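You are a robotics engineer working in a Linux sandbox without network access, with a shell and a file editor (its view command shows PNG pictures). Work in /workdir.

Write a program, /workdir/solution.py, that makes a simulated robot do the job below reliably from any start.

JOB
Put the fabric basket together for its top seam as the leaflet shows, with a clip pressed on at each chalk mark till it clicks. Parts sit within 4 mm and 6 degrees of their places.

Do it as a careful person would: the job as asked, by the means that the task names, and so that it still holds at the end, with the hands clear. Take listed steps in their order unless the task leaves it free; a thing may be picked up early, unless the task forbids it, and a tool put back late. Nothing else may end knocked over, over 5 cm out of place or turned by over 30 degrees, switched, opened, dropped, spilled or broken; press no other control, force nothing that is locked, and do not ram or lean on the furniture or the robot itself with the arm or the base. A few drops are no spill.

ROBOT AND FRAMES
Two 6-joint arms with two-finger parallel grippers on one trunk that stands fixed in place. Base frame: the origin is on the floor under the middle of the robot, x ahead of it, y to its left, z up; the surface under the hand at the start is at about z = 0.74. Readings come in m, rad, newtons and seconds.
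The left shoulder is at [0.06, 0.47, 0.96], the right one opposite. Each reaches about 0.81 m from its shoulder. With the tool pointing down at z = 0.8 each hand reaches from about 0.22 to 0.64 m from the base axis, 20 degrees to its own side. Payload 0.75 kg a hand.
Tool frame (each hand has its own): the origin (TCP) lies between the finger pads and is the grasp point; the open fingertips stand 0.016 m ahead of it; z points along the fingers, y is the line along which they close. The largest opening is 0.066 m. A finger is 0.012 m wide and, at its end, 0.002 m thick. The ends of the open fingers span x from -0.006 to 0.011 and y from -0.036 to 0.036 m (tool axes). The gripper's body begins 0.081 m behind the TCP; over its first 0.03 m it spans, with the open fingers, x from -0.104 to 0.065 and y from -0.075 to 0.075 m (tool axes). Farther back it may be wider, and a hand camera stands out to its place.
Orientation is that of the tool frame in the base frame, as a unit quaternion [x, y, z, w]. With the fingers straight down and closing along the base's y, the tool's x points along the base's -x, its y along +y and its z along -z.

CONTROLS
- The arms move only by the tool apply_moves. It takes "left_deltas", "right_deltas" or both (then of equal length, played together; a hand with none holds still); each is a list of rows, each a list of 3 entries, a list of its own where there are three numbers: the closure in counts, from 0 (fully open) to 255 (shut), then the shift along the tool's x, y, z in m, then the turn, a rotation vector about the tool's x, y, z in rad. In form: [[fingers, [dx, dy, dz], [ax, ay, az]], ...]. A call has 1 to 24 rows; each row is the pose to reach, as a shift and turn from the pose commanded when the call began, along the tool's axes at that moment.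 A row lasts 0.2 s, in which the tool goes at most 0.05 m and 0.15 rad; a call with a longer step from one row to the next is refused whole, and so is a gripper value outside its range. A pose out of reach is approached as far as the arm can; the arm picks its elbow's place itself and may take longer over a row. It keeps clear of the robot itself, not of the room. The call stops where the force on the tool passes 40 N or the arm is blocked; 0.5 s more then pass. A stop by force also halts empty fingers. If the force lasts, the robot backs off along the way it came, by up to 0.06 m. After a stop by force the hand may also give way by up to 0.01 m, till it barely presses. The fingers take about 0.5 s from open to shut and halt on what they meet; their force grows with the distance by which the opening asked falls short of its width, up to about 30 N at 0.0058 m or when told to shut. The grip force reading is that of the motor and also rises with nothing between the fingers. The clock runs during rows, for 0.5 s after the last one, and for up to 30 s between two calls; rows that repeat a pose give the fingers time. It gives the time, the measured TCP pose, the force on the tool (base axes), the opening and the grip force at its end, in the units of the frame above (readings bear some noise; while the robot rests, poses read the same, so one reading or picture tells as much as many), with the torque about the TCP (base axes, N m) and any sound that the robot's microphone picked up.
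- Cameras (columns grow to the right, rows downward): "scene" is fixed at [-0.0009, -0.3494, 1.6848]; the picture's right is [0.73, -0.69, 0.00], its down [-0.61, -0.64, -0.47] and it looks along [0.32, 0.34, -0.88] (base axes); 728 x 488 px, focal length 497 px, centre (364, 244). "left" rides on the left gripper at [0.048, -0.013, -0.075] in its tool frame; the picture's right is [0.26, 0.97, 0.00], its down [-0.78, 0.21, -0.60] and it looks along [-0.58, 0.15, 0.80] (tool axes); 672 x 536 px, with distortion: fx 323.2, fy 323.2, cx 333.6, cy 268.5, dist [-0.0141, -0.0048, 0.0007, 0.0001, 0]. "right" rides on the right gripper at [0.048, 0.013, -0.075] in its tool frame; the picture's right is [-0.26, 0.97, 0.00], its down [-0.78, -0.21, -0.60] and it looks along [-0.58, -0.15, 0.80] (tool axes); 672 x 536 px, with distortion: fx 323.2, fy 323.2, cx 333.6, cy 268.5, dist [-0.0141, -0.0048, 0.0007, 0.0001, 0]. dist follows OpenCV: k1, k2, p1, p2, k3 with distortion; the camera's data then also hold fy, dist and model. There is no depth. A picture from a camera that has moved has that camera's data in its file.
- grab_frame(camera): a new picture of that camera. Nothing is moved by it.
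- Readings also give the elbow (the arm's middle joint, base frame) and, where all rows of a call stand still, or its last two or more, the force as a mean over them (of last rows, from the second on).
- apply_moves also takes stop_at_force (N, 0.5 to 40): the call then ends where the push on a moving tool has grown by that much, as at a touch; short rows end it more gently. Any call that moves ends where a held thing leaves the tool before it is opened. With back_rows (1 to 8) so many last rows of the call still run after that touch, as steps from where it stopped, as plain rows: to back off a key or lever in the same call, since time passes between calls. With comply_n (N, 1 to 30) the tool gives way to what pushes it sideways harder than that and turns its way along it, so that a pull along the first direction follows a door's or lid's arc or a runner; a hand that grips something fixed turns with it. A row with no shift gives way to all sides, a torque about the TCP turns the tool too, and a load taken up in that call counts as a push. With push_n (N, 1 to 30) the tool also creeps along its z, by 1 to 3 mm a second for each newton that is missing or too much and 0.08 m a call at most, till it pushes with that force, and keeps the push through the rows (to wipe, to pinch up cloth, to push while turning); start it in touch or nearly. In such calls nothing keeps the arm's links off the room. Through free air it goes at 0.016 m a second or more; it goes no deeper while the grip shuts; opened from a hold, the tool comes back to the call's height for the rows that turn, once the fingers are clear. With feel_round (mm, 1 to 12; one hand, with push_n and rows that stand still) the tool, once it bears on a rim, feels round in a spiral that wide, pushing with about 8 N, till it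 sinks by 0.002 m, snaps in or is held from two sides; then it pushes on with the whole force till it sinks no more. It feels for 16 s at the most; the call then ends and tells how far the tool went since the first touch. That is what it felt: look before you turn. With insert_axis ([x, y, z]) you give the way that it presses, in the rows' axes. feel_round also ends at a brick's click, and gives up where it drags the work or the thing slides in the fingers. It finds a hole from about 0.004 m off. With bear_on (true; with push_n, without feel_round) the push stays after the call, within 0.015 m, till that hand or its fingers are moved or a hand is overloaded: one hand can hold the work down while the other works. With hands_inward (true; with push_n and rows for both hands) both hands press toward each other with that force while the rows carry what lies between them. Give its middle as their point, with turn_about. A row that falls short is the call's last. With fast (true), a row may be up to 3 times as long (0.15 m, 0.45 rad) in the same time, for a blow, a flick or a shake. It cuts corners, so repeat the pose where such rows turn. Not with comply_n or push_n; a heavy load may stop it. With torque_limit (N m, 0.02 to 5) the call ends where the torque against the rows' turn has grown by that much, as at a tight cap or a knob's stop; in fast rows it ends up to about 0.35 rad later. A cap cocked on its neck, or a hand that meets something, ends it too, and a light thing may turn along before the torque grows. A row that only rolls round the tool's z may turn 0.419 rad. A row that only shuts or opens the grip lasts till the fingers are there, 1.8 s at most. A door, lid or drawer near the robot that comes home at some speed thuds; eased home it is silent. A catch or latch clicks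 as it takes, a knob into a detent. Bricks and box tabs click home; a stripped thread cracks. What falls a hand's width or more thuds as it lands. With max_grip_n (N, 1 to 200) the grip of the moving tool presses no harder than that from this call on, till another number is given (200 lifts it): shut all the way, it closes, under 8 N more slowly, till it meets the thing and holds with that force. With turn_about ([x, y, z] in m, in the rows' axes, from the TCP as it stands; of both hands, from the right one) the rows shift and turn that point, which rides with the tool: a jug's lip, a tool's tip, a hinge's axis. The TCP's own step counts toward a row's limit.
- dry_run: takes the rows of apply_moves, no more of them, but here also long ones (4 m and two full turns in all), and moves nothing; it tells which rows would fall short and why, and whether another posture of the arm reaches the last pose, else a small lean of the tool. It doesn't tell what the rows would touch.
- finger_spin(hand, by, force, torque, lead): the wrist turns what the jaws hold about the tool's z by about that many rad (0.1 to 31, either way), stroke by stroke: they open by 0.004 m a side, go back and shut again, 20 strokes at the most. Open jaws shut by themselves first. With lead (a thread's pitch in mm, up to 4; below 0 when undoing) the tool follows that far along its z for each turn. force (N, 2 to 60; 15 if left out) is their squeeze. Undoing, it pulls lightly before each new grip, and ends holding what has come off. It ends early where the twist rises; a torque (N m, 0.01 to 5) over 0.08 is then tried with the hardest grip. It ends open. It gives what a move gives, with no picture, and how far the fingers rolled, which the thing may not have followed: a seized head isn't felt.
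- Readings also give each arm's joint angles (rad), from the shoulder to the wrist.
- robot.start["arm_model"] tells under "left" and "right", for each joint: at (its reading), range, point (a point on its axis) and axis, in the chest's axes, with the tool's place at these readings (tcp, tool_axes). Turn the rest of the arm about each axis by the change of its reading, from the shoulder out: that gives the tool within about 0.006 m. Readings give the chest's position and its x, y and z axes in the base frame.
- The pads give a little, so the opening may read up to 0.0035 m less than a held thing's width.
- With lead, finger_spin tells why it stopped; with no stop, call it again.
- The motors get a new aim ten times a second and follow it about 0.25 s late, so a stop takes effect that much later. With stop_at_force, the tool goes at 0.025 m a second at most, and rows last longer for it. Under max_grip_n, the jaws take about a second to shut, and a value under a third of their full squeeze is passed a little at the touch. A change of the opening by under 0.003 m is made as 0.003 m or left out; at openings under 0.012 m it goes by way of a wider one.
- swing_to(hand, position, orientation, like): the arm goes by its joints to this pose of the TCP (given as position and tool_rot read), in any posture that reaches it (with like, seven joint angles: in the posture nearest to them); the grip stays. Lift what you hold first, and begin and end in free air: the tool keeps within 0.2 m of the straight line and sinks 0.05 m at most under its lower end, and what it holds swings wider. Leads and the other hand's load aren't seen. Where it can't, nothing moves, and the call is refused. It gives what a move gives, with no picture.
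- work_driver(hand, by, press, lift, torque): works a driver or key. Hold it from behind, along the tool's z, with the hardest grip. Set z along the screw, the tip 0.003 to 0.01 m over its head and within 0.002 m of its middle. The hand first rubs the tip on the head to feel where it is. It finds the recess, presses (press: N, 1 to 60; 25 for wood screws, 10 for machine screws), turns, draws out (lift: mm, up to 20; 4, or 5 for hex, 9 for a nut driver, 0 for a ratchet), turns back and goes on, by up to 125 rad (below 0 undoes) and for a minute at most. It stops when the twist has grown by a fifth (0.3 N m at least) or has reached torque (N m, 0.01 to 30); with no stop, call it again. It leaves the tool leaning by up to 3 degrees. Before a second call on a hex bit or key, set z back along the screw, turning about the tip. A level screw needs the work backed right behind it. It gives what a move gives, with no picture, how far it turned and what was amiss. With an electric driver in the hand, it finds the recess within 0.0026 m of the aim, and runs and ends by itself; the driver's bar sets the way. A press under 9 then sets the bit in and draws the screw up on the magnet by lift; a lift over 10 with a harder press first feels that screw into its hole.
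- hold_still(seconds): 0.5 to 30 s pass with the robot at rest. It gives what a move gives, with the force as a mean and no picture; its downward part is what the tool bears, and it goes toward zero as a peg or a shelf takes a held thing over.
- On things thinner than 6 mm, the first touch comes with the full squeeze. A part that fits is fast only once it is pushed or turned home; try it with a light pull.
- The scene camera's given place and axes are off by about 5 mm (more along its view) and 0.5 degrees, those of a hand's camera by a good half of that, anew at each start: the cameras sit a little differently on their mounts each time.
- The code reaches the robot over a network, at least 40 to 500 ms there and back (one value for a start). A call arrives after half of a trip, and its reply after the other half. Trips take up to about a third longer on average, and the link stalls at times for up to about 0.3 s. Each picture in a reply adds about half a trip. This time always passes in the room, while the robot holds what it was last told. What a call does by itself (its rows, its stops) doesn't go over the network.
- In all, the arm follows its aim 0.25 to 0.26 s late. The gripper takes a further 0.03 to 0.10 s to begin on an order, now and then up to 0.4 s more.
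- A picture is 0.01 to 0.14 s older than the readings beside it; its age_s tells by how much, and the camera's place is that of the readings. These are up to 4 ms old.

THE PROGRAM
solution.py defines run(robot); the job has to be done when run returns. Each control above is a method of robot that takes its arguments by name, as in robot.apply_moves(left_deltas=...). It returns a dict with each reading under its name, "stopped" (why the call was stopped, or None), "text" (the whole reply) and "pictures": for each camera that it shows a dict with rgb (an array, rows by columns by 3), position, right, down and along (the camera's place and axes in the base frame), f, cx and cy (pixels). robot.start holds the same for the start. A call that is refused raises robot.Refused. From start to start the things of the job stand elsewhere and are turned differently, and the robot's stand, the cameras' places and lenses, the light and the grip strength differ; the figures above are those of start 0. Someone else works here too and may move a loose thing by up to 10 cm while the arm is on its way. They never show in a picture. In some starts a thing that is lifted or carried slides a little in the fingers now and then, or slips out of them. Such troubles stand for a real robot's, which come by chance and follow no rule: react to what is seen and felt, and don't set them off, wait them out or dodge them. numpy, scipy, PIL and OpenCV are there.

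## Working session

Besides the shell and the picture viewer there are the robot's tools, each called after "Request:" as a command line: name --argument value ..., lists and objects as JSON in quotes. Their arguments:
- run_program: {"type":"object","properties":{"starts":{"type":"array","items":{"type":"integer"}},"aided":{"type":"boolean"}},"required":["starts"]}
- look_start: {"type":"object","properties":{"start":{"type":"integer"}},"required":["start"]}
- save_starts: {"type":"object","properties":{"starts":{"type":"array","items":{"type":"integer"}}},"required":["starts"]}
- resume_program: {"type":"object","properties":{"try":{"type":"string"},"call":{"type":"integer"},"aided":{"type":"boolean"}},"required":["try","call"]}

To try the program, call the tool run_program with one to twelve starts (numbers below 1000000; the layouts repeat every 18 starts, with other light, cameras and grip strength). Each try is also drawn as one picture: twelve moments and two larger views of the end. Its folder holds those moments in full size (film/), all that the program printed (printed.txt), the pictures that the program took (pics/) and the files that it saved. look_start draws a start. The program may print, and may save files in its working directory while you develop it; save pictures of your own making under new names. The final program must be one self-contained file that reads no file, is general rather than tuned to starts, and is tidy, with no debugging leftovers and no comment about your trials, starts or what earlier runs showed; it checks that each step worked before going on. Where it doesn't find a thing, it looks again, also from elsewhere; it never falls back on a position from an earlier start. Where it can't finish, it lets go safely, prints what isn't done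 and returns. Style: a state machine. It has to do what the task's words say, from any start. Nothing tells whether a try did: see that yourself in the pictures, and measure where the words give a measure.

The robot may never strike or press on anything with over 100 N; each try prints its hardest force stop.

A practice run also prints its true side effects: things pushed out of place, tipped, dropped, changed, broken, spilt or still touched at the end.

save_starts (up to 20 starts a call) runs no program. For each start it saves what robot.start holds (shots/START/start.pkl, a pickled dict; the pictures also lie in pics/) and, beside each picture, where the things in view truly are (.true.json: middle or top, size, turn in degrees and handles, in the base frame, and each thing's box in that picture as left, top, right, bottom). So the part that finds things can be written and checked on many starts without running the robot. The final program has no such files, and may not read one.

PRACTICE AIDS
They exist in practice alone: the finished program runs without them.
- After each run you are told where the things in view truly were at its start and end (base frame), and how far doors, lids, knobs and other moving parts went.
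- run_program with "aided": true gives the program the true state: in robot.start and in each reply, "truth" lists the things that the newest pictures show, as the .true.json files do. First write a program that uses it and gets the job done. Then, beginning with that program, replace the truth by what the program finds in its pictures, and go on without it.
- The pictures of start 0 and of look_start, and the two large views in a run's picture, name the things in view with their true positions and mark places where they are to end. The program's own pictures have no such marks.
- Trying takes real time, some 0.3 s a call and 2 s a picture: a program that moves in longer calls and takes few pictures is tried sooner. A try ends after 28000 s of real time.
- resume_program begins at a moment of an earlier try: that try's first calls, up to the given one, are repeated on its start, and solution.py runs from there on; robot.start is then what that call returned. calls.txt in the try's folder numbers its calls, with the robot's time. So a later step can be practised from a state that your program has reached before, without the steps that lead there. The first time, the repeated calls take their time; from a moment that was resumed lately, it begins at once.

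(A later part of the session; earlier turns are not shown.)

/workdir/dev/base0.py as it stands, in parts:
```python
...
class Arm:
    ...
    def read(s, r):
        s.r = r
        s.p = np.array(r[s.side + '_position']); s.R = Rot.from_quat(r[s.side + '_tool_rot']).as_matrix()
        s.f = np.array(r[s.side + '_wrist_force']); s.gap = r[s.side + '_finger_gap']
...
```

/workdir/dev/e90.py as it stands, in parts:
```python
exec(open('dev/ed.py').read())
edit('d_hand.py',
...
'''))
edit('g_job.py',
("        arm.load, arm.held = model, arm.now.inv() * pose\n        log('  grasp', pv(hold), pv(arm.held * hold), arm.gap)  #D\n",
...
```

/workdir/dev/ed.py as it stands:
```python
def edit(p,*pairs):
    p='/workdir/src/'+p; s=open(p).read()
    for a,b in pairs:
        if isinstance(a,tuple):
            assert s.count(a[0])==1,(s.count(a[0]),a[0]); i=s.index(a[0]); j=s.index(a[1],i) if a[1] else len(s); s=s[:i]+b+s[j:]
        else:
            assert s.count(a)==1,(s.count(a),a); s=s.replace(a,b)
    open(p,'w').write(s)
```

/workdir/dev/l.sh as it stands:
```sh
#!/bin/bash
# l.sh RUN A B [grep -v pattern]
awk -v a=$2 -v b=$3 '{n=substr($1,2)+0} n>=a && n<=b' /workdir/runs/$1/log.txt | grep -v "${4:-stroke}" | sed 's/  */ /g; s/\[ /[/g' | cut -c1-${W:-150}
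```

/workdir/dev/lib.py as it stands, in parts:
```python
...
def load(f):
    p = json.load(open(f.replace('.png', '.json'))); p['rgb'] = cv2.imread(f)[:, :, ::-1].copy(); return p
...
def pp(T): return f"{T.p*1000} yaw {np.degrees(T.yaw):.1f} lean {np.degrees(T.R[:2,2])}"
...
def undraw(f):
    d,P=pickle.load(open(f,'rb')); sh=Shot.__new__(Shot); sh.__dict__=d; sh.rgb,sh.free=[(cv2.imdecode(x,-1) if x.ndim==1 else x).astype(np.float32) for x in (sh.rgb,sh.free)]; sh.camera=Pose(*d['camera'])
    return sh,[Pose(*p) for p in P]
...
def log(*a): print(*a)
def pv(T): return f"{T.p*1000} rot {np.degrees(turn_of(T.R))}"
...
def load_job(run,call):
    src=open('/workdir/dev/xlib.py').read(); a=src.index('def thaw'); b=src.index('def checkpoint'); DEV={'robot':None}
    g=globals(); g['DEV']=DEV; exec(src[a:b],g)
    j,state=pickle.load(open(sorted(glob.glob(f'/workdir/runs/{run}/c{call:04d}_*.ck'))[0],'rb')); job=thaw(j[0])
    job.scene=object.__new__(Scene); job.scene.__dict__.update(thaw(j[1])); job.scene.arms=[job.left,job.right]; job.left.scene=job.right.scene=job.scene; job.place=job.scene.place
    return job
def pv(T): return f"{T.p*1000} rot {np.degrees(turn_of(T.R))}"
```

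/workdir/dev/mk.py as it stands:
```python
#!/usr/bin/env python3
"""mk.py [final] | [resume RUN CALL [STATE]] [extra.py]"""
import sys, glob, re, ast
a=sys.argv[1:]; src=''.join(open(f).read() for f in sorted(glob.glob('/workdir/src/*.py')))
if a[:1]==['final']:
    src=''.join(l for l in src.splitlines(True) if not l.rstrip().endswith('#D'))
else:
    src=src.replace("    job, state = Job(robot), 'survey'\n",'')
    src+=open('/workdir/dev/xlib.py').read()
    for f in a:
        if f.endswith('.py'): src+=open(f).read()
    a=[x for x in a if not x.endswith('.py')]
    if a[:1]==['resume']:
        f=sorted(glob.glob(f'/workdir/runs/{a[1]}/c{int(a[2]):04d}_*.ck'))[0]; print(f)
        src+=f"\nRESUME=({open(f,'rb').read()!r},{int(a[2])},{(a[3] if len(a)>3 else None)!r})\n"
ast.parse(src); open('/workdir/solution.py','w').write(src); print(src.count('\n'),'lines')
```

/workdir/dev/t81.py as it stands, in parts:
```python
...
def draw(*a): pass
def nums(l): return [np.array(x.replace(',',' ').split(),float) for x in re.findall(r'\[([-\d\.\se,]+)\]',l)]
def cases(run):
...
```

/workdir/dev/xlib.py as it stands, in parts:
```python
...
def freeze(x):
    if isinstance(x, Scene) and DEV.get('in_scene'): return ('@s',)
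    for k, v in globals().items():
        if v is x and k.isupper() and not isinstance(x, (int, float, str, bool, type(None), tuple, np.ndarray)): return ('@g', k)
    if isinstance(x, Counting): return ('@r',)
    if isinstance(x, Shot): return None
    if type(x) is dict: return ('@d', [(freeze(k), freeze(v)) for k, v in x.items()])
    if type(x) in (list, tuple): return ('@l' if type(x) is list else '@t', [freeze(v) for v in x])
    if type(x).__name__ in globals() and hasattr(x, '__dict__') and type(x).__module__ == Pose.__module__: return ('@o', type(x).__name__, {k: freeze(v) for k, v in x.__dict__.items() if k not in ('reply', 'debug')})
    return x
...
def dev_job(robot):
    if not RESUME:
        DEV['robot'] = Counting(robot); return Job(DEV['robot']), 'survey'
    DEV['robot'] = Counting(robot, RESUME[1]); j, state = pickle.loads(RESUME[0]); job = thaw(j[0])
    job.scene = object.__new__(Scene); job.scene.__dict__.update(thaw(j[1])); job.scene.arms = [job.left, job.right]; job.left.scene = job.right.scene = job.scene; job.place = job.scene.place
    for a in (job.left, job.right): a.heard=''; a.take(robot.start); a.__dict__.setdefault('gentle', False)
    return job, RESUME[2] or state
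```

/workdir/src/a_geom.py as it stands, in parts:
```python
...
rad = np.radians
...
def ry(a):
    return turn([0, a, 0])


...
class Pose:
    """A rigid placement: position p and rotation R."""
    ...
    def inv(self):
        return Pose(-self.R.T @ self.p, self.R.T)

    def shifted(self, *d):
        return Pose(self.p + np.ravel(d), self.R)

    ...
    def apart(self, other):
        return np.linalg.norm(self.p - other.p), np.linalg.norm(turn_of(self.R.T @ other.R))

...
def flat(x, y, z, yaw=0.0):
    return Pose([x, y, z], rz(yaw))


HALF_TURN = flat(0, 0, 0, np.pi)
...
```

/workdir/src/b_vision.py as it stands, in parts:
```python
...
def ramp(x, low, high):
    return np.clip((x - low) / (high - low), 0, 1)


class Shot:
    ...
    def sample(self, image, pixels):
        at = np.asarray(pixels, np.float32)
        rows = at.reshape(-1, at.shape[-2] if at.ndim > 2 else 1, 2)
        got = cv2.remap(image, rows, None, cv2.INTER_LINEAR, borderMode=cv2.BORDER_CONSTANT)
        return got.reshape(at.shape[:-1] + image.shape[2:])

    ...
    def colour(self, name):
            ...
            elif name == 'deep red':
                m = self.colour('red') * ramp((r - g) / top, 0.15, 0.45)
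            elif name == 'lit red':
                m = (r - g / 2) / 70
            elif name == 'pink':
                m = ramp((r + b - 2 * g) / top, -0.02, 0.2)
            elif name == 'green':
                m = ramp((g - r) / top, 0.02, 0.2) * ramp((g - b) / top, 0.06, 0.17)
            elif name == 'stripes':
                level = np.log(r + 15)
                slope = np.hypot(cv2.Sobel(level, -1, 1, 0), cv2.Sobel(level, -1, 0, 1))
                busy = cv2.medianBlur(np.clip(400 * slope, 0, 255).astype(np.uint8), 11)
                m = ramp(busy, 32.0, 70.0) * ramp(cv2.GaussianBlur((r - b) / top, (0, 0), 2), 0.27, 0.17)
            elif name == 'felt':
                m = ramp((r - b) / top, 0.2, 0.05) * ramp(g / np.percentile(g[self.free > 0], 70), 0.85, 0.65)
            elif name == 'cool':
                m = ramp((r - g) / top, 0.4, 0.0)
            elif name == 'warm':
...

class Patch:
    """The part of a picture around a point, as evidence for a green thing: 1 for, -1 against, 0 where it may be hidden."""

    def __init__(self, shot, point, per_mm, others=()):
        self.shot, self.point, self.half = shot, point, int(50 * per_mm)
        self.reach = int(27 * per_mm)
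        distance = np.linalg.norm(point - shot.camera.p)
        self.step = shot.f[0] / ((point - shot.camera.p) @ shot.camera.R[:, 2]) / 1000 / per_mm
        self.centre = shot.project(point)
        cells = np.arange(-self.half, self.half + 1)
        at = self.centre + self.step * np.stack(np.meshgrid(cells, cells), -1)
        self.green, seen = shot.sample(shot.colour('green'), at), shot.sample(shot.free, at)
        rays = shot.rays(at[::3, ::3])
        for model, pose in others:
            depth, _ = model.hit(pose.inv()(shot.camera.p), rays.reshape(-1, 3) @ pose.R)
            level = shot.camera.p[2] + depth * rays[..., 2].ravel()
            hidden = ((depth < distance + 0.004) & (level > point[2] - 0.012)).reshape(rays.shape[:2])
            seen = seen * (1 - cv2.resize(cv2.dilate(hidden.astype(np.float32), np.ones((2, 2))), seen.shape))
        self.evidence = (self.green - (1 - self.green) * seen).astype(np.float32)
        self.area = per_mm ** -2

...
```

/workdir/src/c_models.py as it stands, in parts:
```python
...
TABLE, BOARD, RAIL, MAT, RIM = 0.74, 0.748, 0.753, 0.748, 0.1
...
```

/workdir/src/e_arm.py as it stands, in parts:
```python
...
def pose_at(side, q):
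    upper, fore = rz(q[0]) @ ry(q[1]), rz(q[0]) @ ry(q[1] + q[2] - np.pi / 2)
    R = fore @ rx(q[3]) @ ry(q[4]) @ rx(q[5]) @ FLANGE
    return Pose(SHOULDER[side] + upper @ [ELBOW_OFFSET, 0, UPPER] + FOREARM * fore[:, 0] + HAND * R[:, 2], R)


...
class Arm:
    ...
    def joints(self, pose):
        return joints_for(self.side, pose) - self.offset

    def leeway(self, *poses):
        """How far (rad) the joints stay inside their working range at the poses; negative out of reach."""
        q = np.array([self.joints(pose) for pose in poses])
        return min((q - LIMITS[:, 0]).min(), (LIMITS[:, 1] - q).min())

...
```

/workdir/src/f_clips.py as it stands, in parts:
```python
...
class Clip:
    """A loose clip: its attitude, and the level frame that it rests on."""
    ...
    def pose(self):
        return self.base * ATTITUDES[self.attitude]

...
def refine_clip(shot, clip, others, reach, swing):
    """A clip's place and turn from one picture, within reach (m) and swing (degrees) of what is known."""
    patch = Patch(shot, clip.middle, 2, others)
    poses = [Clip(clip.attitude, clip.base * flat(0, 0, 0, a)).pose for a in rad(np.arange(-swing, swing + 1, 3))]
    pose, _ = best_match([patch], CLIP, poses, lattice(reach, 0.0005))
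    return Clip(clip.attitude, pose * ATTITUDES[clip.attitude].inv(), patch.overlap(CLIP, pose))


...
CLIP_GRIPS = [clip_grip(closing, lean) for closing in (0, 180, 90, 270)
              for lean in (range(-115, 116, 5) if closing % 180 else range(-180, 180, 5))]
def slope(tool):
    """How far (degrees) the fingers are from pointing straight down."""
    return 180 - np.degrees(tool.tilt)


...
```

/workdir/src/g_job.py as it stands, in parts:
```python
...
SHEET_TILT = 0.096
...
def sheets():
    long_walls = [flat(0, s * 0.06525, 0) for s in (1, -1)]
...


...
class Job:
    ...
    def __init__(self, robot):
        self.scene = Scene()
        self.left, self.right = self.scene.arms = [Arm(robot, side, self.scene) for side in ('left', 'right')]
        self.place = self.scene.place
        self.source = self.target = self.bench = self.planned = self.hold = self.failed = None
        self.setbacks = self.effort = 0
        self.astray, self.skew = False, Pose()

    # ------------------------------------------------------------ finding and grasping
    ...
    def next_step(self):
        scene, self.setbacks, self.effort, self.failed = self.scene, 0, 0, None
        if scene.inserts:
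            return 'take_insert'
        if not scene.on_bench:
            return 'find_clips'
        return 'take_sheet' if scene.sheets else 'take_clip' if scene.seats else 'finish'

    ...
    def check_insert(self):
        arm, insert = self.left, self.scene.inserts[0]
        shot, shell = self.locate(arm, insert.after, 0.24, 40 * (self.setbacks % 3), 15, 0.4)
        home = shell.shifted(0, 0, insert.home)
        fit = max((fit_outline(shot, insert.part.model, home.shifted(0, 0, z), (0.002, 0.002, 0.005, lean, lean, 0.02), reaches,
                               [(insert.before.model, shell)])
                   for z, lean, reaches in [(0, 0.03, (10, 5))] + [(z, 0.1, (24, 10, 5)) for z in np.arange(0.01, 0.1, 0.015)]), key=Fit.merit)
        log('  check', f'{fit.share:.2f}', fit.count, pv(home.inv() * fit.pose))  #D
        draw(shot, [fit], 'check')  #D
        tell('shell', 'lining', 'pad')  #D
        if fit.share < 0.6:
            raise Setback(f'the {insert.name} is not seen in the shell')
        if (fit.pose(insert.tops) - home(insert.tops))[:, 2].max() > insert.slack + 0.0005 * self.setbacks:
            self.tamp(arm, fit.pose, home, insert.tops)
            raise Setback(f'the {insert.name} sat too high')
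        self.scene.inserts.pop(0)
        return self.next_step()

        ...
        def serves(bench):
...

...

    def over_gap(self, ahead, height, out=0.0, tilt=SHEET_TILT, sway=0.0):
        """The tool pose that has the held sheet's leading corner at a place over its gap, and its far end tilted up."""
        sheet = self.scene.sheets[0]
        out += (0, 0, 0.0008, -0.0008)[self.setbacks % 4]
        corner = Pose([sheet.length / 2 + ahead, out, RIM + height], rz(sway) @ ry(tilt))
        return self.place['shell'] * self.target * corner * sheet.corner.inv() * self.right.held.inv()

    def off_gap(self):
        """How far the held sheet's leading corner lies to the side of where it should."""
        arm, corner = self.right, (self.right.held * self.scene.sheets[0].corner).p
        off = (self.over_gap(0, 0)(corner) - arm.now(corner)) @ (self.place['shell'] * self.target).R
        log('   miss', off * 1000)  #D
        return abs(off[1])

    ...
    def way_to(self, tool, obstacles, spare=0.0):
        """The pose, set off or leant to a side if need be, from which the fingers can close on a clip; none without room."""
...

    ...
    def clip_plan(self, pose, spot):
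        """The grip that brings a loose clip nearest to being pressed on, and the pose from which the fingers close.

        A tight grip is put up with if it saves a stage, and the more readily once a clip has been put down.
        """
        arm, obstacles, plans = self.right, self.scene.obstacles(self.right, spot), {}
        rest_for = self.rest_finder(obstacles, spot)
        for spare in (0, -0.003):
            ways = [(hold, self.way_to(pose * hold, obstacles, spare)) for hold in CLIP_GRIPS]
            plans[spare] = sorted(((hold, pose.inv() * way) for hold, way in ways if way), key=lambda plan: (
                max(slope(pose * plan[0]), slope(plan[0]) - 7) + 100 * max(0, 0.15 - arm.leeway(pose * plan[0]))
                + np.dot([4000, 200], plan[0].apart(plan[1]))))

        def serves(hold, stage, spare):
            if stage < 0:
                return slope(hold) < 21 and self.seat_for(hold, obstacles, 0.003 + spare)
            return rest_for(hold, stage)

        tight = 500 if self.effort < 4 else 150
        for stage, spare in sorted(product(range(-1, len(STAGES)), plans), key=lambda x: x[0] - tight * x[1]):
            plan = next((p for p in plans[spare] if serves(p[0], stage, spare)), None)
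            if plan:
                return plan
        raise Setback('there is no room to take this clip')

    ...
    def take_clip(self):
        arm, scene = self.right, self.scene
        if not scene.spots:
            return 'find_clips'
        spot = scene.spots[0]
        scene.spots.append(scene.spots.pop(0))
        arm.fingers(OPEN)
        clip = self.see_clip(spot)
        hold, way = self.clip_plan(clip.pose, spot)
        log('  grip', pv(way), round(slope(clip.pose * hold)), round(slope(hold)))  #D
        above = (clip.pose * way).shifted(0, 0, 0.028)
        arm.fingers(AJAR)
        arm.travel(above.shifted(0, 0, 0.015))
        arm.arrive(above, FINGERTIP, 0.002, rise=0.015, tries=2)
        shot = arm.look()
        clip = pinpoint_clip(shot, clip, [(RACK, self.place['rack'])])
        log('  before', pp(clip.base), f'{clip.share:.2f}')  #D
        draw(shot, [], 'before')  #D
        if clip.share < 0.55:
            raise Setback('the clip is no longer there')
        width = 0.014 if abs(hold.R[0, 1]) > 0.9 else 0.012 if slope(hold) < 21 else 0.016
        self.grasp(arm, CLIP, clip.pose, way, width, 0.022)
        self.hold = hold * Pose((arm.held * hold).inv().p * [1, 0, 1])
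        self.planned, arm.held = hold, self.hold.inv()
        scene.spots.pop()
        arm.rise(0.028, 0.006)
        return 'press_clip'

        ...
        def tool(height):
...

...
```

View /workdir/v/a.png

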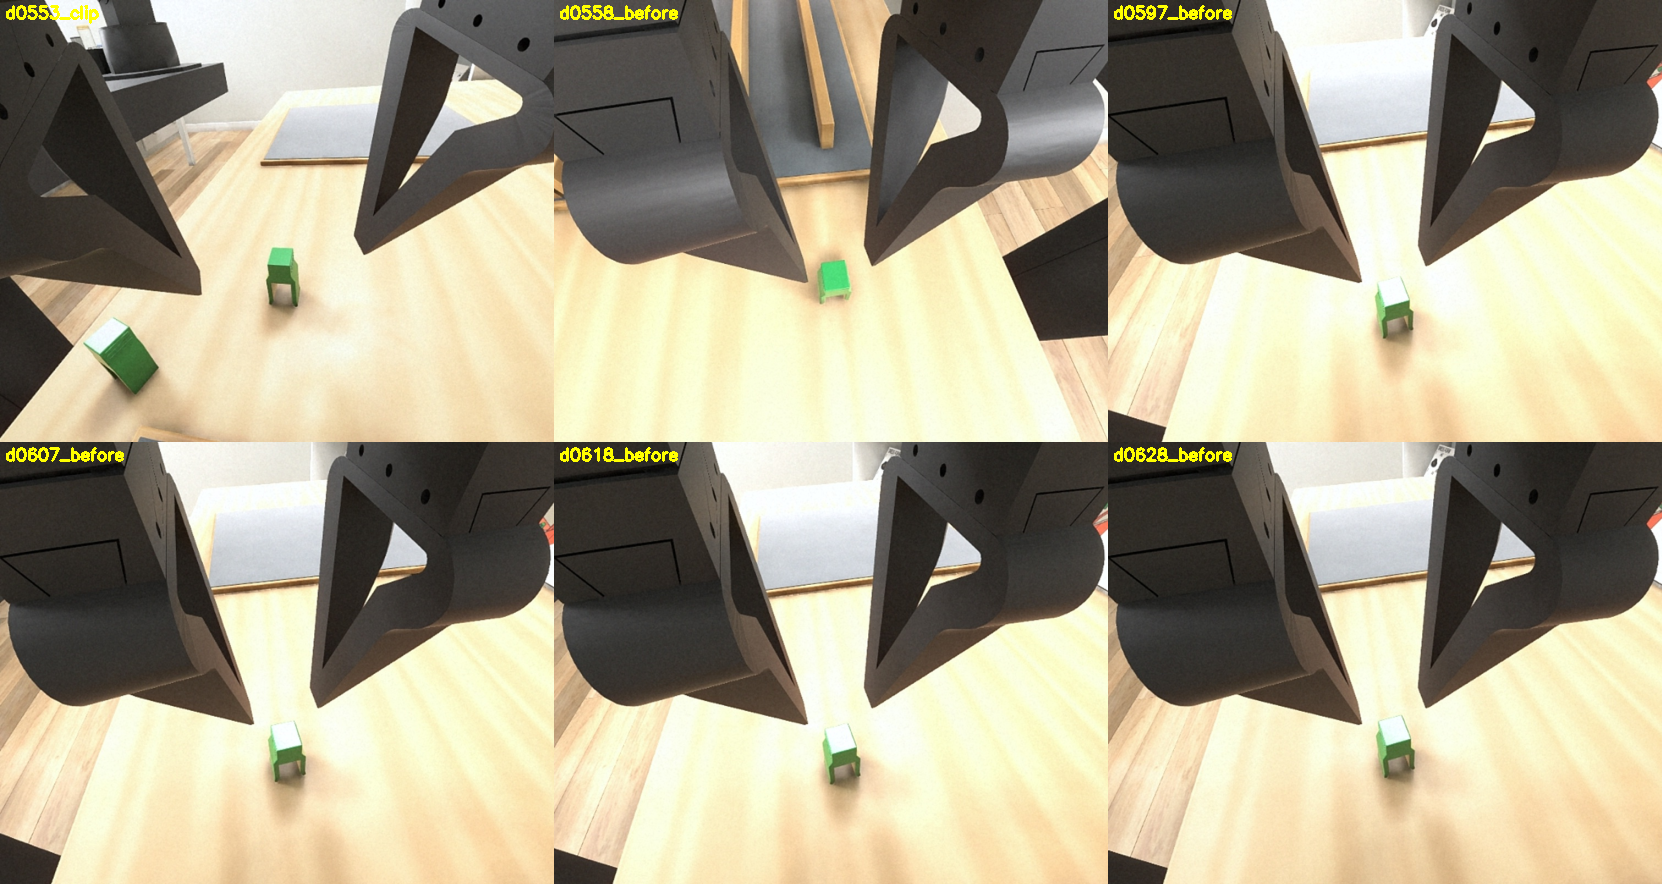

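```bash
cd /workdir && cat > dev/t96.py <<'EOF'
exec(open('/workdir/dev/lib.py').read())
sh,_=undraw('/workdir/runs/043_start1085/d0597_before.pkl')
g=sh.colour('green'); ys,xs=np.nonzero(g>0.6); cx,cy=int(xs.mean()),int(ys.mean())
print(cx,cy)
for dy in range(-30,50,5): print(dy,[tuple(sh.rgb[cy+dy,cx+dx].astype(int).tolist()) for dx in (-30,-10,0,10,30)])
EOF
python3 dev/t96.py; grep -n "SETBACK" runs/043_start1104/log.txt | head -3; W=190 dev/l.sh 043_start1104 125 190 | grep -v "TRUE\|step" | tail -42
```

```text
323 163
-30 [(251, 223, 188), (108, 96, 68), (130, 116, 90), (93, 99, 57), (252, 243, 199)]
-25 [(243, 216, 178), (96, 85, 65), (157, 139, 118), (119, 122, 82), (252, 239, 197)]
-20 [(243, 214, 180), (108, 93, 72), (168, 152, 132), (147, 145, 110), (252, 246, 207)]
-15 [(240, 212, 176), (121, 104, 77), (178, 169, 141), (86, 113, 59), (252, 251, 216)]
-10 [(245, 214, 178), (94, 112, 60), (91, 118, 63), (85, 117, 60), (252, 255, 228)]
-5 [(252, 235, 192), (94, 125, 69), (88, 120, 63), (84, 117, 62), (247, 253, 220)]
0 [(252, 247, 206), (88, 117, 60), (82, 119, 59), (68, 124, 64), (251, 254, 215)]
5 [(252, 255, 215), (73, 120, 57), (234, 255, 245), (240, 249, 251), (252, 255, 225)]
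10 [(250, 252, 218), (251, 255, 255), (252, 255, 255), (248, 255, 255), (250, 253, 218)]
15 [(252, 255, 222), (252, 255, 255), (248, 252, 254), (252, 255, 255), (252, 255, 225)]
20 [(247, 250, 216), (250, 255, 254), (252, 255, 255), (250, 254, 252), (252, 255, 232)]
25 [(252, 255, 231), (231, 255, 232), (252, 255, 255), (251, 255, 255), (252, 255, 241)]
30 [(251, 255, 232), (241, 255, 224), (252, 255, 255), (252, 255, 255), (252, 255, 255)]
35 [(252, 255, 232), (252, 255, 231), (252, 255, 252), (251, 255, 228), (252, 255, 252)]
40 [(249, 251, 229), (249, 252, 234), (252, 254, 243), (246, 251, 230), (252, 255, 253)]
45 [(252, 255, 236), (249, 250, 232), (251, 255, 250), (251, 255, 240), (252, 255, 250)]
176:[193] SETBACK in put_sheet: out of reach
179:[195] SETBACK in put_sheet: out of reach
182:[196] SETBACK in put_sheet: out of reach
[129] grasp [90.5 0. 90. ] rot [-102.8 -102.8 -39.46] [2.63 -0.37 -1.87] rot [-0.1 0.08 0.33] 0.0083
[130] STATE put_basket t=267
[133] in hand 0.97 94 [1.83 -0.1 -1.84] rot [-0.09 -1.16 -0.22]
[139] locate shell 0 0.97 302 [433.45 -462.78 740.25] yaw -0.3 lean [0.23 0.22]
[139] learn [433.47 -462.58 740.15] yaw -0.3 lean [0.18 0.19] [-0.02 0.06 0.12 3.21 -0.55 1.12]
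[141] locate shell 0 0.83 276 [434.61 -462.08 741.51] yaw -0.3 lean [-0.1 0.24]
[141] learn [434.52 -461.94 741.35] yaw -0.2 lean [-0.1 0.22] [-0.02 0.07 0.14 3.22 -0.59 1.02]
[144] locate shell 0 0.86 281 [434.35 -462.73 740.59] yaw -0.2 lean [-0.1 0.16]
[144] learn [434.45 -462.6 740.47] yaw -0.2 lean [-0.1 0.13] [-0.03 0.1 0.13 3.25 -0.6 1.04]
[144] STATE take_sheet t=296
[147] rack 0.97 97 [0.19 1.46 -1.39] rot [0.08 0.1 0.08]
[147] sheet 0.97 72 [-0.43 0.84 0.63] rot [0.46 0. 0.04]
[154] grasp [-11. 0. 89.] rot [-177.27 0. -31.26] [1.9 0.96 -4.66] rot [-0.31 0.03 0.1 ] 0.0014
[155] lifted [-0.22 -0.94 -6.06] [6.1 2.3 -3.5]
[155] STATE put_sheet t=324
[157] basket 0.97 155 [1.2 1.24 0.56] rot [0.15 -0.08 0.06]
[157] in hand 1.00 58 [-1.17 -0.33 0.32] rot [-0.25 0.54 -0.18]
[162] in hand 1.00 58 [-0.3 -0.01 0.13] rot [-0.03 0.14 -0.04]
[162] gap 0.81 128 [-0. 0.25 0. ]
[167] gap 0.95 8 [0. -0.25 0. ]
[167] miss [2.9 -0.2 -2.67]
[167] STATE lower_sheet t=346
[168] sink [-0.03 0.25 0.65] [0.12 -2.18 1.6 ] [0.8 0.3 2.7]
[174] gap 0.99 0 [0. 0. 0.]
[174] in hand 1.00 19 [-0.53 -0.34 -2.16] rot [0.12 0.31 -0.13]
[174] miss [-0.63 0.62 27.5 ]
[175] sink [0.63 0.99 0.39] [1.78 2.6 1.01] [0.7 0.5 3.1]
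[180] STATE check_sheet t=366
[181] STATE take_sheet t=366
[183] rack 0.86 105 [-1.64 -1.02 -0.28] rot [-0.01 -0.12 0.13]
[183] sheet 0.97 115 [0.05 0.22 -0.33] rot [-0.89 0.03 -0.05]
[189] grasp [-50. 0. 89.] rot [-171.67 0. -54.13] [1.71 0.7 -3.41] rot [-0.45 0.05 0.06] 0.0014
[190] lifted [0.51 -0.23 -9.4 ] [1.8 0.1 -5.2]
[190] STATE put_sheet t=387
```

```bash
cd /workdir && W=190 dev/l.sh 043_start1104 190 260 XXX | head -24; cat > dev/t97.py <<'EOF'
exec(open('/workdir/dev/lib.py').read())
def draw(*a): pass
job=load_job('043_start1104',190); arm=job.right
print('rack',pp(job.place['rack']),'basket',pp(job.place['shell']),'target',pp(job.target))
print('goal',pv(arm.goal),arm.leeway(arm.goal),arm.joints(arm.goal))
for h,out in ((0.02,0.04*np.sign(job.target.inv().p[1])),(0.007,0.011),(0.003,0),(0.021,0.011)):
    T=job.over_gap(-0.003,h,out); print(h,out,pv(T),arm.leeway(T),arm.joints(T))
EOF
python3 dev/t97.py
```

```text
[190] lifted [0.51 -0.23 -9.4 ] [1.8 0.1 -5.2]
[190] STATE put_sheet t=387
[193] basket 0.96 144 [1.35 1.29 -0.16] rot [-0.07 -0. 0.04]
[193] in hand 1.00 80 [-15.05 0.09 -11.73] rot [0.07 11.37 0.22]
[193] SETBACK in put_sheet: out of reach
[193] STATE recover t=394
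[195] STATE put_sheet t=397
[195] SETBACK in put_sheet: out of reach
[195] STATE recover t=397
[196] STATE put_sheet t=398
[196] SETBACK in put_sheet: out of reach
[196] STATE recover t=398
[196] STATE find_basket t=398
[198] locate shell 0 0.99 198 [436.32 -460.66 741.07] yaw -0.3 lean [-0.09 0.26]
[198] STATE put_sheet t=401
[198] SETBACK in put_sheet: out of reach
[198] STATE recover t=401
[198] STATE put_sheet t=401
[198] SETBACK in put_sheet: out of reach
[198] STATE recover t=401
[198] STATE put_sheet t=401
[198] SETBACK in put_sheet: out of reach
[198] STATE recover t=401
[198] STATE find_basket t=401
rack [ 502.96 -200.61  740.  ] yaw 1.1 lean [0. 0.] basket [ 435.65 -461.61  740.56] yaw -0.2 lean [-0.08 -0.15] target [  0.   -65.25   0.  ] yaw 180.0 lean [0. 0.]
goal [ 618.5  -186.3   871.95] rot [-106.12 -108.2   -33.46] 0.09463947744227352 [0.29 1.02 0.64 0.55 1.34 1.72]
0.02 -0.04 [ 478.99 -487.57  957.5 ] rot [  -0.19 -150.62   -0.26] 0.1629129285583304 [-0.03  0.61  1.1  -0.07  1.96 -0.05]
0.007 0.011 [ 478.84 -538.54  944.37] rot [  -0.19 -150.62   -0.26] 0.19210027439558996 [-0.13  0.63  1.1  -0.12  1.93 -0.16]
0.003 0 [ 478.88 -527.53  940.4 ] rot [  -0.19 -150.62   -0.26] 0.20621398829965254 [-0.11  0.63  1.12 -0.11  1.91 -0.13]
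0.021 0.011 [ 478.82 -538.58  958.37] rot [  -0.19 -150.62   -0.26] 0.1513898845687296 [-0.13  0.62  1.07 -0.12  1.97 -0.16]
```

```bash
cd /workdir && cat > dev/t97.py <<'EOF'
exec(open('/workdir/dev/lib.py').read())
def draw(*a): pass
job=load_job('043_start1104',195); arm=job.right
print('held',pv(arm.held.inv()),slope(arm.held))
print('goal',pv(arm.goal),arm.leeway(arm.goal),arm.joints(arm.goal))
for h,out in ((0.02,0.04*np.sign(job.target.inv().p[1])),(0.007,0.011),(0.003,0),(0.021,0.011),(-0.02,0)):
    T=job.over_gap(-0.003,h,out); print(h,out,pv(T),arm.leeway(T),arm.joints(T))
job.target=job.target*HALF_TURN
for h,out in ((0.02,0.04*np.sign(job.target.inv().p[1])),(0.007,0.011),(0.003,0),(0.021,0.011),(-0.02,0)):
    T=job.over_gap(-0.003,h,out); print(h,out,pv(T),arm.leeway(T),arm.joints(T))
EOF
python3 dev/t97.py; grep -h -B1 -A0 "in hand" runs/04[0-3]_start*/log.txt | grep -A1 "^\[[0-9]*\]   basket" | grep "in hand" | grep -v tilt | sed 's/.*rot//' | tr -d '[]' | awk '{v=$2<0?-$2:$2; if(v>2) print v}' | sort -n | tr '\n' ' '; python3 dev/mont.py -c 2 -s 0.6 runs/043_start1104/d0183_sheet.jpg runs/043_start1104/d0193_held.jpg
```

```text
held [-52.84   0.19  88.27] rot [165.37  -0.3   70.75] 46.325490188401744
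goal [ 478.99 -487.57  987.5 ] rot [  -0.19 -150.62   -0.26] 0.07104059932655815 [-0.03  0.59  1.02 -0.07  2.05 -0.05]
0.02 -0.04 [ 483.73 -485.62  960.18] rot [  -0.44 -139.18   -0.17] -0.11502865196006873 [-0.03  0.79  0.84 -0.08  2.24 -0.05]
0.007 0.011 [ 483.6  -536.64  947.25] rot [  -0.44 -139.18   -0.17] -0.08834412958275806 [-0.12  0.81  0.83 -0.15  2.21 -0.16]
0.003 0 [ 483.63 -525.64  943.23] rot [  -0.44 -139.18   -0.17] -0.07271975367899408 [-0.1   0.81  0.86 -0.13  2.19 -0.13]
0.021 0.011 [ 483.6  -536.62  961.25] rot [  -0.44 -139.18   -0.17] -0.1309018457016644 [-0.12  0.81  0.8  -0.15  2.25 -0.16]
-0.02 0 [ 483.63 -525.67  920.23] rot [  -0.44 -139.18   -0.17] -0.008962469593813971 [-0.1   0.82  0.9  -0.13  2.13 -0.13]
0.02 0.04 [ 390.16 -485.    960.18] rot [168.45  -0.46  62.69] -0.004644508905481182 [-0.07 -0.4   2.48  0.06  0.35  2.96]
0.007 0.011 [ 390.08 -514.02  947.21] rot [168.45  -0.46  62.69] 0.02871128827249214 [-0.21 -0.35  2.5   0.38  0.33  2.55]
0.003 0 [ 390.06 -525.02  943.23] rot [168.45  -0.46  62.69] 0.03207586971358917 [-0.26 -0.33  2.5   0.49  0.33  2.4 ]
0.021 0.011 [ 390.08 -514.    961.21] rot [168.45  -0.46  62.69] 0.08497543009435993 [-0.21 -0.38  2.47  0.31  0.38  2.62]
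-0.02 0 [ 390.06 -525.05  920.23] rot [168.45  -0.46  62.69] -0.05113607815010657 [-0.26 -0.27  2.54  0.71  0.25  2.17]
2.1 2.24 2.52 2.68 2.71 2.95 3.12 3.14 3.8 4.55 4.58 5.67 7.87 8.88 10.62 11.37 
```

View /workdir/v/a.png

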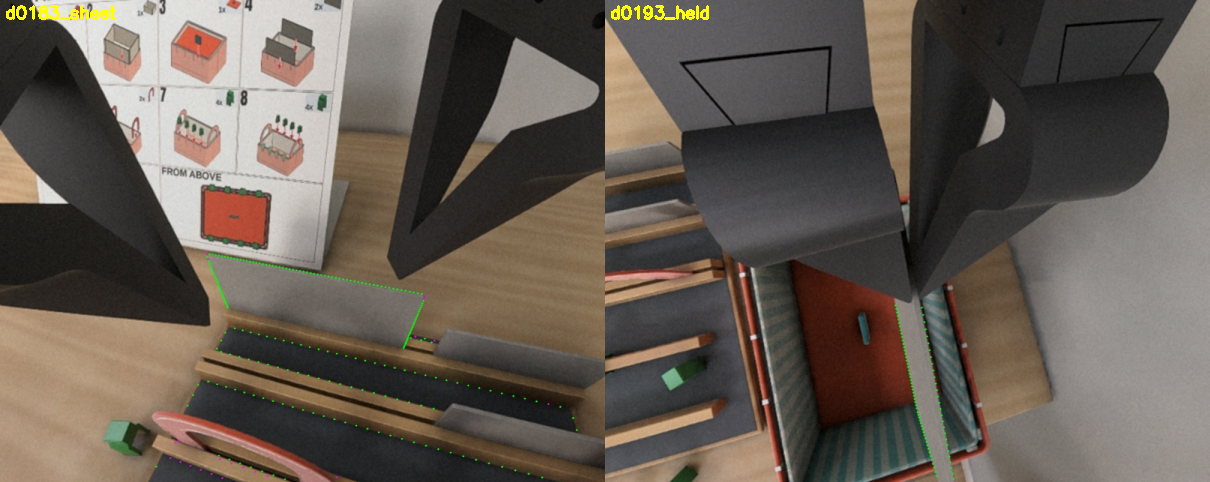

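```bash
cd /workdir && python3 -c "
import pickle
s=pickle.load(open('shots/0/start.pkl','rb'))
m=s['arm_model']['right']
print(m.keys() if hasattr(m,'keys') else type(m))
for j in m['joints']: print(j['range'],j['at'])
"; grep -h "grasp" runs/04[123]_start*/log.txt | grep -E "grasp \[ *[-0-9. ]+ 0\. +(89|55|101|9[0-9]\.[0-9]+|10[01]\.[0-9]+) *\]" | sed 's/^\[[0-9]*\] *//; s/  */ /g' | awk '{print $2,$3,$4,$5,$6,$7,$8,$9}' | sed 's/\] \[.*//' | sort | uniq -c | sort -rn | head -30
```

```text
dict_keys(['at', 'range', 'point', 'axis', 'slides', 'tcp', 'tool_axes'])
     64 [16. 0. 98.44] rot [180. -0. 0.Traceback (most recent call last):
  File "<string>", line 6, in <module>
    for j in m['joints']: print(j['range'],j['at'])
             ~^^^^^^^^^^
KeyError: 'joints'
```

```bash
cd /workdir && python3 -c "
import pickle
s=pickle.load(open('shots/0/start.pkl','rb'))
m=s['arm_model']['right']
print(m['range'])
"; cat > dev/t98.py <<'EOF'
exec(open('/workdir/dev/lib.py').read())
import re
def draw(*a): pass
for run in sorted(glob.glob('/workdir/runs/04[23]_start*')):
    r=os.path.basename(run); out=[]
    for ck in sorted(glob.glob(run+'/c*_put_sheet.ck')):
        job=load_job(r,int(os.path.basename(ck)[1:5])); arm=job.right
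        if not arm.load: continue
        key=len(job.scene.sheets)
        if out and out[-1][0]==key: continue
        held=arm.held; ok=[]
        for sw in range(-20,21):
            arm.held=Pose([0,0,0],ry(rad(sw)))*held
            sheet=job.scene.sheets[0]
            if arm.leeway(job.over_gap(-0.003,0.02,0.04*np.sign(job.target.inv().p[1])),job.over_gap(-0.003,0.025,0.011),job.over_gap(0,-0.03))>-0.05: ok.append(sw)
        out.append((key,round(slope(held)),min(ok),max(ok)))
    print(r[4:],round(job.place['rack'].p[0]*1000),round(job.place['shell'].p[0]*1000),' '.join(f'{o[1]}:{o[2]}..{o[3]}' for o in out))
EOF
python3 dev/t98.py
```

```text
[[-3.05433, 3.05433], [-1.81514, 1.22173], [0.0, 0.0], [0.03491, 3.10669], [-3.05433, 3.05433], [-1.8326, 2.19911], [-3.05433, 3.05433]]
start100 453 447 0:-20..20 20:-20..20 0:-20..20 0:-20..20 0:-20..20 0:-20..20
start101 405 447 0:-20..20 0:-20..20 0:-20..20 0:-20..20 0:-20..20 0:-20..20
start103 444 512 0:-20..20 0:-20..20 0:-20..20 0:-20..20 0:-20..20 0:-20..20
start105 398 448 0:-20..20 0:-20..20 0:-20..20 0:-20..20 0:-20..20 0:-20..20
start107 453 447 0:-20..20 0:-20..20 0:-20..20 0:-20..20 0:-20..20 0:-20..20
start111 399 449 0:-20..20 0:-20..20 0:-20..20 0:-20..20 0:-20..20 0:-20..20
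start92 454 450 0:-20..20 0:-20..20 0:-20..20 0:-20..20 0:-20..20 0:-20..20
start93 397 449 0:-20..20 0:-20..20 0:-20..20 0:-20..20 0:-20..20 0:-20..20
start96 503 439 20:-20..20 35:-7..20 0:-20..20 20:-20..20 0:-20..20 0:-20..20
start97 406 483 0:-20..20 0:-20..20 0:-20..20 0:-20..20 0:-20..20 0:-20..20
start98 399 472 0:-20..20 0:-20..20 0:-20..20 0:-20..20 0:-20..20 0:-20..20
start99 458 449 0:-20..20 0:-20..20 0:-20..20 0:-20..20 0:-20..20 0:-20..20
start1008 458 449 
start1027 396 496 0:-20..20 0:-20..20 0:-20..20 0:-20..20 0:-20..20 0:-20..20
start1046 458 448 0:-20..20 0:-20..20 0:-20..20 0:-20..20 0:-20..20 0:-20..20
start1066 504 451 20:-20..20 35:-11..20 0:-20..20 0:-20..20 0:-20..20 0:-20..20
start1085 504 437 20:-20..20 35:-7..20 0:-20..20 20:-20..20 0:-20..20 0:-20..20
start1104 503 437 20:-20..20 35:-8..20
start1128 399 445 0:-20..20 0:-20..20 0:-20..20 0:-20..20 0:-20..20 0:-20..20
start1148 450 447 0:-20..20 0:-20..20 0:-20..20 0:-20..20 0:-20..20 0:-20..20
start1167 399 448 0:-20..20 0:-20..20 0:-20..20 0:-20..20 0:-20..20 0:-20..20
start1186 452 446 0:-20..20 0:-20..20 0:-20..20 0:-20..20 0:-20..20 0:-20..20
start1205 454 450 0:-20..20 0:-20..20 0:-20..20 0:-20..20 0:-20..20 0:-20..20
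start1209 400 445 0:-20..20 0:-20..20 0:-20..20 0:-20..20 0:-20..20 0:-20..20
```

```bash
cd /workdir && cp -r src keep/src_043 && cat > dev/e91.py <<'EOF'
exec(open('dev/ed.py').read())
edit('b_vision.py',
("            elif name == 'stripes':\n","            elif name == 'glare':\n                m = ramp(np.minimum(r, b), 130, 190) * ramp((np.minimum(g, b) - r) / top, -0.08, -0.02)\n            elif name == 'stripes':\n"),
("self.green, seen = shot.sample(shot.colour('green'), at), shot.sample(shot.free, at)",
 "self.green = shot.sample(shot.colour('green'), at)\n        seen = shot.sample(shot.free, at) * (1 - GLARE * shot.sample(shot.colour('glare'), at))"),
("class Patch:\n","GLARE = 0.7\n\n\nclass Patch:\n"))
edit('g_job.py',
(("    def over_gap(self","    def off_gap"),
'''    def over_gap(self, ahead, height, out=0.0, tilt=SHEET_TILT, sway=0.0):
        """The tool pose that has the held sheet's leading corner at a place over its gap, and its far end tilted up.

        It is tilted further if the arm can't reach otherwise.
        """
        arm, sheet = self.right, self.scene.sheets[0]
        out += (0, 0, 0.0008, -0.0008)[self.setbacks % 4]
        corner = self.place['shell'] * self.target * flat(sheet.length / 2 + ahead, out, RIM + height, sway)
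        tools = (corner * Pose(R=ry(tilt + more)) * sheet.corner.inv() * arm.held.inv() for more in np.arange(0, 0.25, 0.01))
        return max(tools, key=lambda tool: min(arm.leeway(tool), -0.035))

'''))
EOF
python3 dev/e91.py; cat > dev/t99.py <<'EOF'
exec(open('/workdir/dev/lib.py').read())
import re
def nums(l): return [np.array(x.replace(',',' ').split(),float) for x in re.findall(r'\[([-\d\.\se,]+)\]',l)]
rows=[]
for run in sorted(glob.glob('/workdir/runs/04[23]_start*')):
    att=None
    for l in open(run+'/log.txt'):
        m=re.match(r'\[(\d+)\]\s+clip (upright|on its side|on a leg|on its head)',l)
        if m: att=m.group(2)
        m=re.match(r'\[(\d+)\]\s+before \[.*yaw (\S+) ',l)
        if m:
            sh,_=undraw(f'{run}/d{int(m.group(1)):04d}_before.pkl'); clip=Clip(att,flat(*nums(l)[1]/1000,rad(float(m.group(2)))))
            res=[]
            for GLARE in (0,0.7):
                c=refine_clip(sh,clip,[],0.006,0); res.append(c)
            rows.append((res[0].share,res[1].share,np.linalg.norm(res[0].base.p-res[1].base.p)*1000,os.path.basename(run),m.group(1),att))
print(len(rows))
for r in sorted(rows)[:22]: print('%.2f %.2f %.1f'%r[:3],*r[3:])
print()
for r in sorted(rows,key=lambda r:-r[2])[:6]: print('%.2f %.2f %.1f'%r[:3],*r[3:])
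EOF
python3 dev/t99.py
```

```text
250
0.45 0.61 0.0 043_start1085 607 upright
0.45 0.62 0.0 043_start1085 638 upright
0.45 0.62 0.0 043_start1085 668 upright
0.46 0.63 0.5 043_start1085 597 upright
0.46 0.62 0.0 043_start1085 678 upright
0.46 0.64 0.0 043_start1085 618 upright
0.46 0.64 0.0 043_start1085 658 upright
0.46 0.64 0.0 043_start1085 648 upright
0.48 0.65 0.0 043_start1085 628 upright
0.71 0.72 0.0 043_start1167 552 on its head
0.73 0.73 0.0 042_start96 560 on a leg
0.74 0.74 0.0 043_start1209 620 on its side
0.76 0.76 0.0 043_start1167 574 on its head
0.77 0.77 0.0 042_start105 510 on its head
0.78 0.78 0.0 042_start111 595 on its side
0.79 0.86 1.1 043_start1128 553 on a leg
0.79 0.79 0.0 042_start105 550 on its side
0.79 0.79 1.0 043_start1167 597 on its side
0.79 0.79 0.0 042_start96 489 on a leg
0.79 0.79 0.0 042_start93 589 on its side
0.80 0.80 0.0 043_start1209 547 on its side
0.80 0.80 0.0 043_start1027 455 upright

0.79 0.86 1.1 043_start1128 553 on a leg
0.79 0.79 1.0 043_start1167 597 on its side
0.81 0.83 0.7 042_start105 488 on its head
0.46 0.63 0.5 043_start1085 597 upright
0.85 0.85 0.0 042_start100 327 upright
0.84 0.84 0.0 042_start100 350 upright
```

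```bash
cd /workdir && cat > dev/e92.py <<'EOF'
exec(open('dev/ed.py').read())
edit('b_vision.py',("GLARE = 0.7\n\n\n",""),("(1 - GLARE * shot.sample","(1 - 0.8 * shot.sample"))
edit('g_job.py',
("        if clip.share < 0.55:\n","        if clip.share < 0.45:\n"),
("        self.astray, self.skew = False, Pose()\n","        self.astray, self.skew, self.tried = False, Pose(), []\n"),
("        scene, self.setbacks, self.effort, self.failed = self.scene, 0, 0, None\n","        scene, self.setbacks, self.effort, self.failed, self.tried = self.scene, 0, 0, None, []\n"),
(("        for spare in (0, -0.003):\n","        def serves(hold, stage, spare):"),
'''
        def cost(plan):
            hold, way = plan
            repeats = sum((np.array(tool.apart(pose * hold)) < [0.02, 0.4]).all() for tool in self.tried)
            return (max(slope(pose * hold), slope(hold) - 7) + 100 * max(0, 0.15 - arm.leeway(pose * hold))
                    + np.dot([4000, 200], hold.apart(way)) + 15 * repeats)

        for spare in (0, -0.003):
            ways = [(hold, self.way_to(pose * hold, obstacles, spare)) for hold in CLIP_GRIPS]
            plans[spare] = sorted(((hold, pose.inv() * way) for hold, way in ways if way), key=cost)

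'''),
("        above = (clip.pose * way).shifted(0, 0, 0.028)\n","        self.tried.append(clip.pose * hold)\n        above = (clip.pose * way).shifted(0, 0, 0.028)\n"))
s=open('dev/xlib.py').read()
s=s.replace("    if isinstance(x, Shot): return None\n","    if isinstance(x, Shot): return None\n    if type(x) is list and x and isinstance(x[0], np.ndarray) and x[0].ndim == 3: return ('@l', [None] * 7)\n")
s=s.replace("a.__dict__.setdefault('gentle', False)","a.__dict__.setdefault('glimpses', [None] * 7)\n    job.__dict__.setdefault('tried', [])")
open('dev/xlib.py','w').write(s)
EOF
python3 dev/e92.py; python3 dev/mk.py && python3 dev/names.py; for r in 043_start1027 043_start1167 043_start1128 043_start1148; do grep -H "SETBACK" runs/$r/log.txt; done
```

```text
2184 lines
attr? shot __dict__ 2142
unused run
unused __mul__
unused __call__
unused __getattr__
runs/043_start1027/log.txt:[393] SETBACK in take_clip: something is in the way
runs/043_start1167/log.txt:[78] SETBACK in check_insert: the pad sat too high
runs/043_start1167/log.txt:[318] SETBACK in lower_sheet: the handle has missed its gap
runs/043_start1167/log.txt:[431] SETBACK in take_clip: the arm has fallen short
runs/043_start1167/log.txt:[688] SETBACK in take_clip: the arm has fallen short
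runs/043_start1128/log.txt:[79] SETBACK in check_insert: the pad sat too high
runs/043_start1128/log.txt:[87] SETBACK in check_insert: the pad sat too high
runs/043_start1148/log.txt:[81] SETBACK in check_insert: the pad sat too high
```

```bash
cd /workdir && W=170 dev/l.sh 043_start1027 386 394 XXX; echo; W=170 dev/l.sh 043_start1167 425 432 XXX; echo;  W=170 dev/l.sh 043_start1167 680 689 XXX; echo; W=170 dev/l.sh 043_start1128 68 96 | cut -c1-140
```

```text
[387] match [('on its side', -90, 8, 0.93), ('on a leg', 176, 8, 0.82), ('on a leg', 4, 8, 0.83), ('on a leg', 172, 8, 0.81), ('on its side', -96, 8, 0.88), ('on a leg', 
[387] clip on its side [314.55 -311.64 748. ] yaw -90.0 lean [0. -0.] 0.93 [-4.91 -2.03 0. ]
[387] grip [-8.8 0. 25.3] rot [-0. 130. -0.] 40 50
[391] stroke [-1.46 0.43 -0.01] [3.69 7.33 2.74]
[392] pinpoint 0.85 [-0.35 0.18 -2.21]
[392] before [313.41 -312.07 747.11] yaw -90.0 lean [-0. 0.] 0.89
[393] stroke [-2.66 -3.63 2.37] [-9.74 26.61 -11.34]
[393] SETBACK in take_clip: something is in the way
[393] STATE recover t=732
[394] STATE take_clip t=734

[425] match [('upright', 8, 0, 0.77), ('on its head', 96, 0, 0.7), ('upright', 7, 0, 0.77), ('on its head', 81, 0, 0.68), ('on its head', 99, 0, 0.69), ('upright', 174, 0
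[425] clip upright [251.3 -393.39 740. ] yaw 7.5 lean [0. 0.] 0.77 [-0.88 -2.34 0. ]
[425] grip [-3. -0. 41.5] rot [180. -0. 0.] 0 0
[428] stroke [0.9 -0.45 -0.1 ] [-6.18 -0.08 -4.84]
[429] pinpoint 0.61 [0.62 -0.1 0.8 ]
[429] before [250.3 -393.39 740. ] yaw 7.5 lean [0. 0.] 0.86
[431] SETBACK in take_clip: the arm has fallen short
[431] STATE recover t=779
[432] STATE take_clip t=780

[680] ## None snap
[680] press 14 [0.47 0.21 -0.14] [-0.5 -0.6 15.3] snap
[683] STATE take_clip t=1304
[688] SETBACK in take_clip: the arm has fallen short
[688] STATE recover t=1313
[689] STATE take_clip t=1314

[68] in hand 0.95 42 [0.5 -0.04 0.91] rot [-0.46 -0.29 0.16]
[69] sink [-0.57 -3.25 1.38] [-2.34 1.65 -2.07] [0.2 -1.9 4.5]
[72] STATE check_insert t=149
[74] locate shell 0 0.94 216 [413.52 65.45 740. ] yaw -93.1 lean [0.45 0.4 ]
[74] check 0.89 146 [-0.72 -0.45 8.79] rot [-0.33 0.82 0.16]
[74] TRUE basket shell [0.407, 0.061, 0.79] -94.0 0 [0.74, 0.84]
[74] TRUE striped lining [0.408, 0.061, 0.792] 86.0 0 [0.744, 0.84]
[74] TRUE base pad [0.409, 0.059, 0.765] 86.0 0 [0.748, 0.782]
[77] ## stopped in row 23 (left hand): the force on the tool changed by as much as was asked; the commanded pose now lies on the row's line,
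[79] SETBACK in check_insert: the pad sat too high
[79] STATE recover t=169
[80] STATE check_insert t=170
[82] locate shell 0 0.80 182 [412.02 68.24 740.91] yaw -92.9 lean [0.82 0.15]
[82] check 0.88 161 [0.02 0.46 7.92] rot [0.05 1.08 0.17]
[82] TRUE basket shell [0.407, 0.062, 0.79] -93.0 0 [0.74, 0.84]
[82] TRUE striped lining [0.407, 0.063, 0.792] 87.0 0 [0.744, 0.84]
[82] TRUE base pad [0.409, 0.061, 0.765] 87.0 0 [0.748, 0.782]
[85] ## stopped in row 23 (left hand): the force on the tool changed by as much as was asked; the commanded pose now lies on the row's line,
[87] SETBACK in check_insert: the pad sat too high
[87] STATE recover t=192
[88] STATE check_insert t=193
[91] locate shell 0 0.94 222 [412.55 70.73 739.95] yaw -92.6 lean [0.48 -0.56]
[91] check 1.00 164 [1.82 1.89 3.08] rot [0.33 -0.2 -0.07]
[91] TRUE basket shell [0.407, 0.063, 0.79] -93.0 0 [0.74, 0.84]
[91] TRUE striped lining [0.407, 0.064, 0.792] 87.0 0 [0.744, 0.84]
[91] TRUE base pad [0.409, 0.062, 0.765] 87.0 0 [0.748, 0.782]
[91] STATE find_clips t=200
[94] locate rack 0 0.73 226 [398.97 -207.55 740.23] yaw 0.2 lean [0.59 -0.01]
[96] spots [[275.0, -160.0], [320.0, -209.0], [335.0, -345.0], [382.0, -331.0]]
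```

```bash
cd /workdir && sed -n 1,20p dev/xlib.py; cat > dev/t100.py <<'EOF'
exec(open('/workdir/dev/lib.py').read())
M=pickle.load(open('/workdir/runs/043_start1167/moves.pkl','rb'))
for m in M:
    if m[0] in (429,430,431,686,687,688): print(m[0],m[1],len(m[2]),'\n first',m[2][0],'\n aim',m[2][-1],'\n got',m[3],m[4],'\n min',m[2].min(0),'max',m[2].max(0), pose_at('right',m[2][-1]).p)
EOF
python3 dev/t100.py; sed -n '430,431p;687,688p' runs/043_start1167/calls.txt | cut -c1-600
```

```text
import pickle, time
np.set_printoptions(precision=2, suppress=True, linewidth=200)
def pp(T): return f"{T.p*1000} yaw {np.degrees(T.yaw):.1f} lean {np.degrees(T.R[:2,2])}"
def pv(T): return f"{T.p*1000} rot {np.degrees(turn_of(T.R))}"
class Counting:
    def __init__(s, robot, n=0): s.r, s.n, s.start, s.Refused, s.last = robot, n, robot.start, robot.Refused, robot.start
    def __getattr__(s, k):
        f = getattr(s.r, k)
        def g(**a):
            s.n += 1; r = f(**a); s.last = r if 'time_s' in r else s.last
            if 'truth' in r and r.get('pictures'): DEV['truth'] = r['truth']
            if r.get('stopped') or r.get('heard'): log('   ##', r.get('stopped'), r.get('heard'))
            return r
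        return g
DEV = {'robot': None, 'truth': [], 'n': 0, 'log': None}
def log(*a):
    if DEV['log'] is None: DEV['log'] = open('log.txt', 'w')
    print(f"[{DEV['robot'].n if DEV['robot'] else 0}]", *a, file=DEV['log'], flush=True)
430 right 8 
 first [ 0.38 -0.05  2.63 -0.03  0.56 -2.89] 
 aim [ 0.38  0.08  2.65 -0.03  0.41 -2.89] 
 got [ 0.38 -0.03  2.63 -0.04  0.53 -2.91] [1.  0.9 3.3] 
 min [ 0.37 -0.05  2.63 -0.05  0.41 -2.91] max [ 0.38  0.08  2.65 -0.03  0.56 -2.89] [ 0.25 -0.4   0.78]
687 right 22 
 first [ 0.48 -0.19  2.71 -0.11  0.52  0.52] 
 aim [-0.56 -0.65  2.8   0.38  1.02 -1.87] 
 got [-0.21 -0.54  2.76  0.22  0.9  -1.07] [ 5.4 -1.4 -1.1] 
 min [-0.56 -0.65  2.65 -0.11  0.52 -1.87] max [ 0.48 -0.19  2.8   0.38  1.02  0.52] [ 0.19 -0.48  0.88]
430 778.0 s apply_moves
431 778.9 s swing_to
687 1312.2 s apply_moves
688 1313.1 s swing_to
```

```bash
cd /workdir && python3 - <<'EOF'
exec(open('dev/ed.py').read())
edit('g_job.py',("> insert.slack + 0.0005 * self.setbacks:","> insert.slack + 0.001 * self.setbacks:"))
EOF
python3 dev/mk.py && python3 dev/names.py; python3 -c "print([(s,s%18) for s in (2003,2020,2038,2056,2076,2084,2102,2121,2139)])"
```

```text
2184 lines
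attr? shot __dict__ 2142
unused run
unused __mul__
unused __call__
unused __getattr__
[(2003, 5), (2020, 4), (2038, 4), (2056, 4), (2076, 6), (2084, 14), (2102, 14), (2121, 15), (2139, 15)]
```

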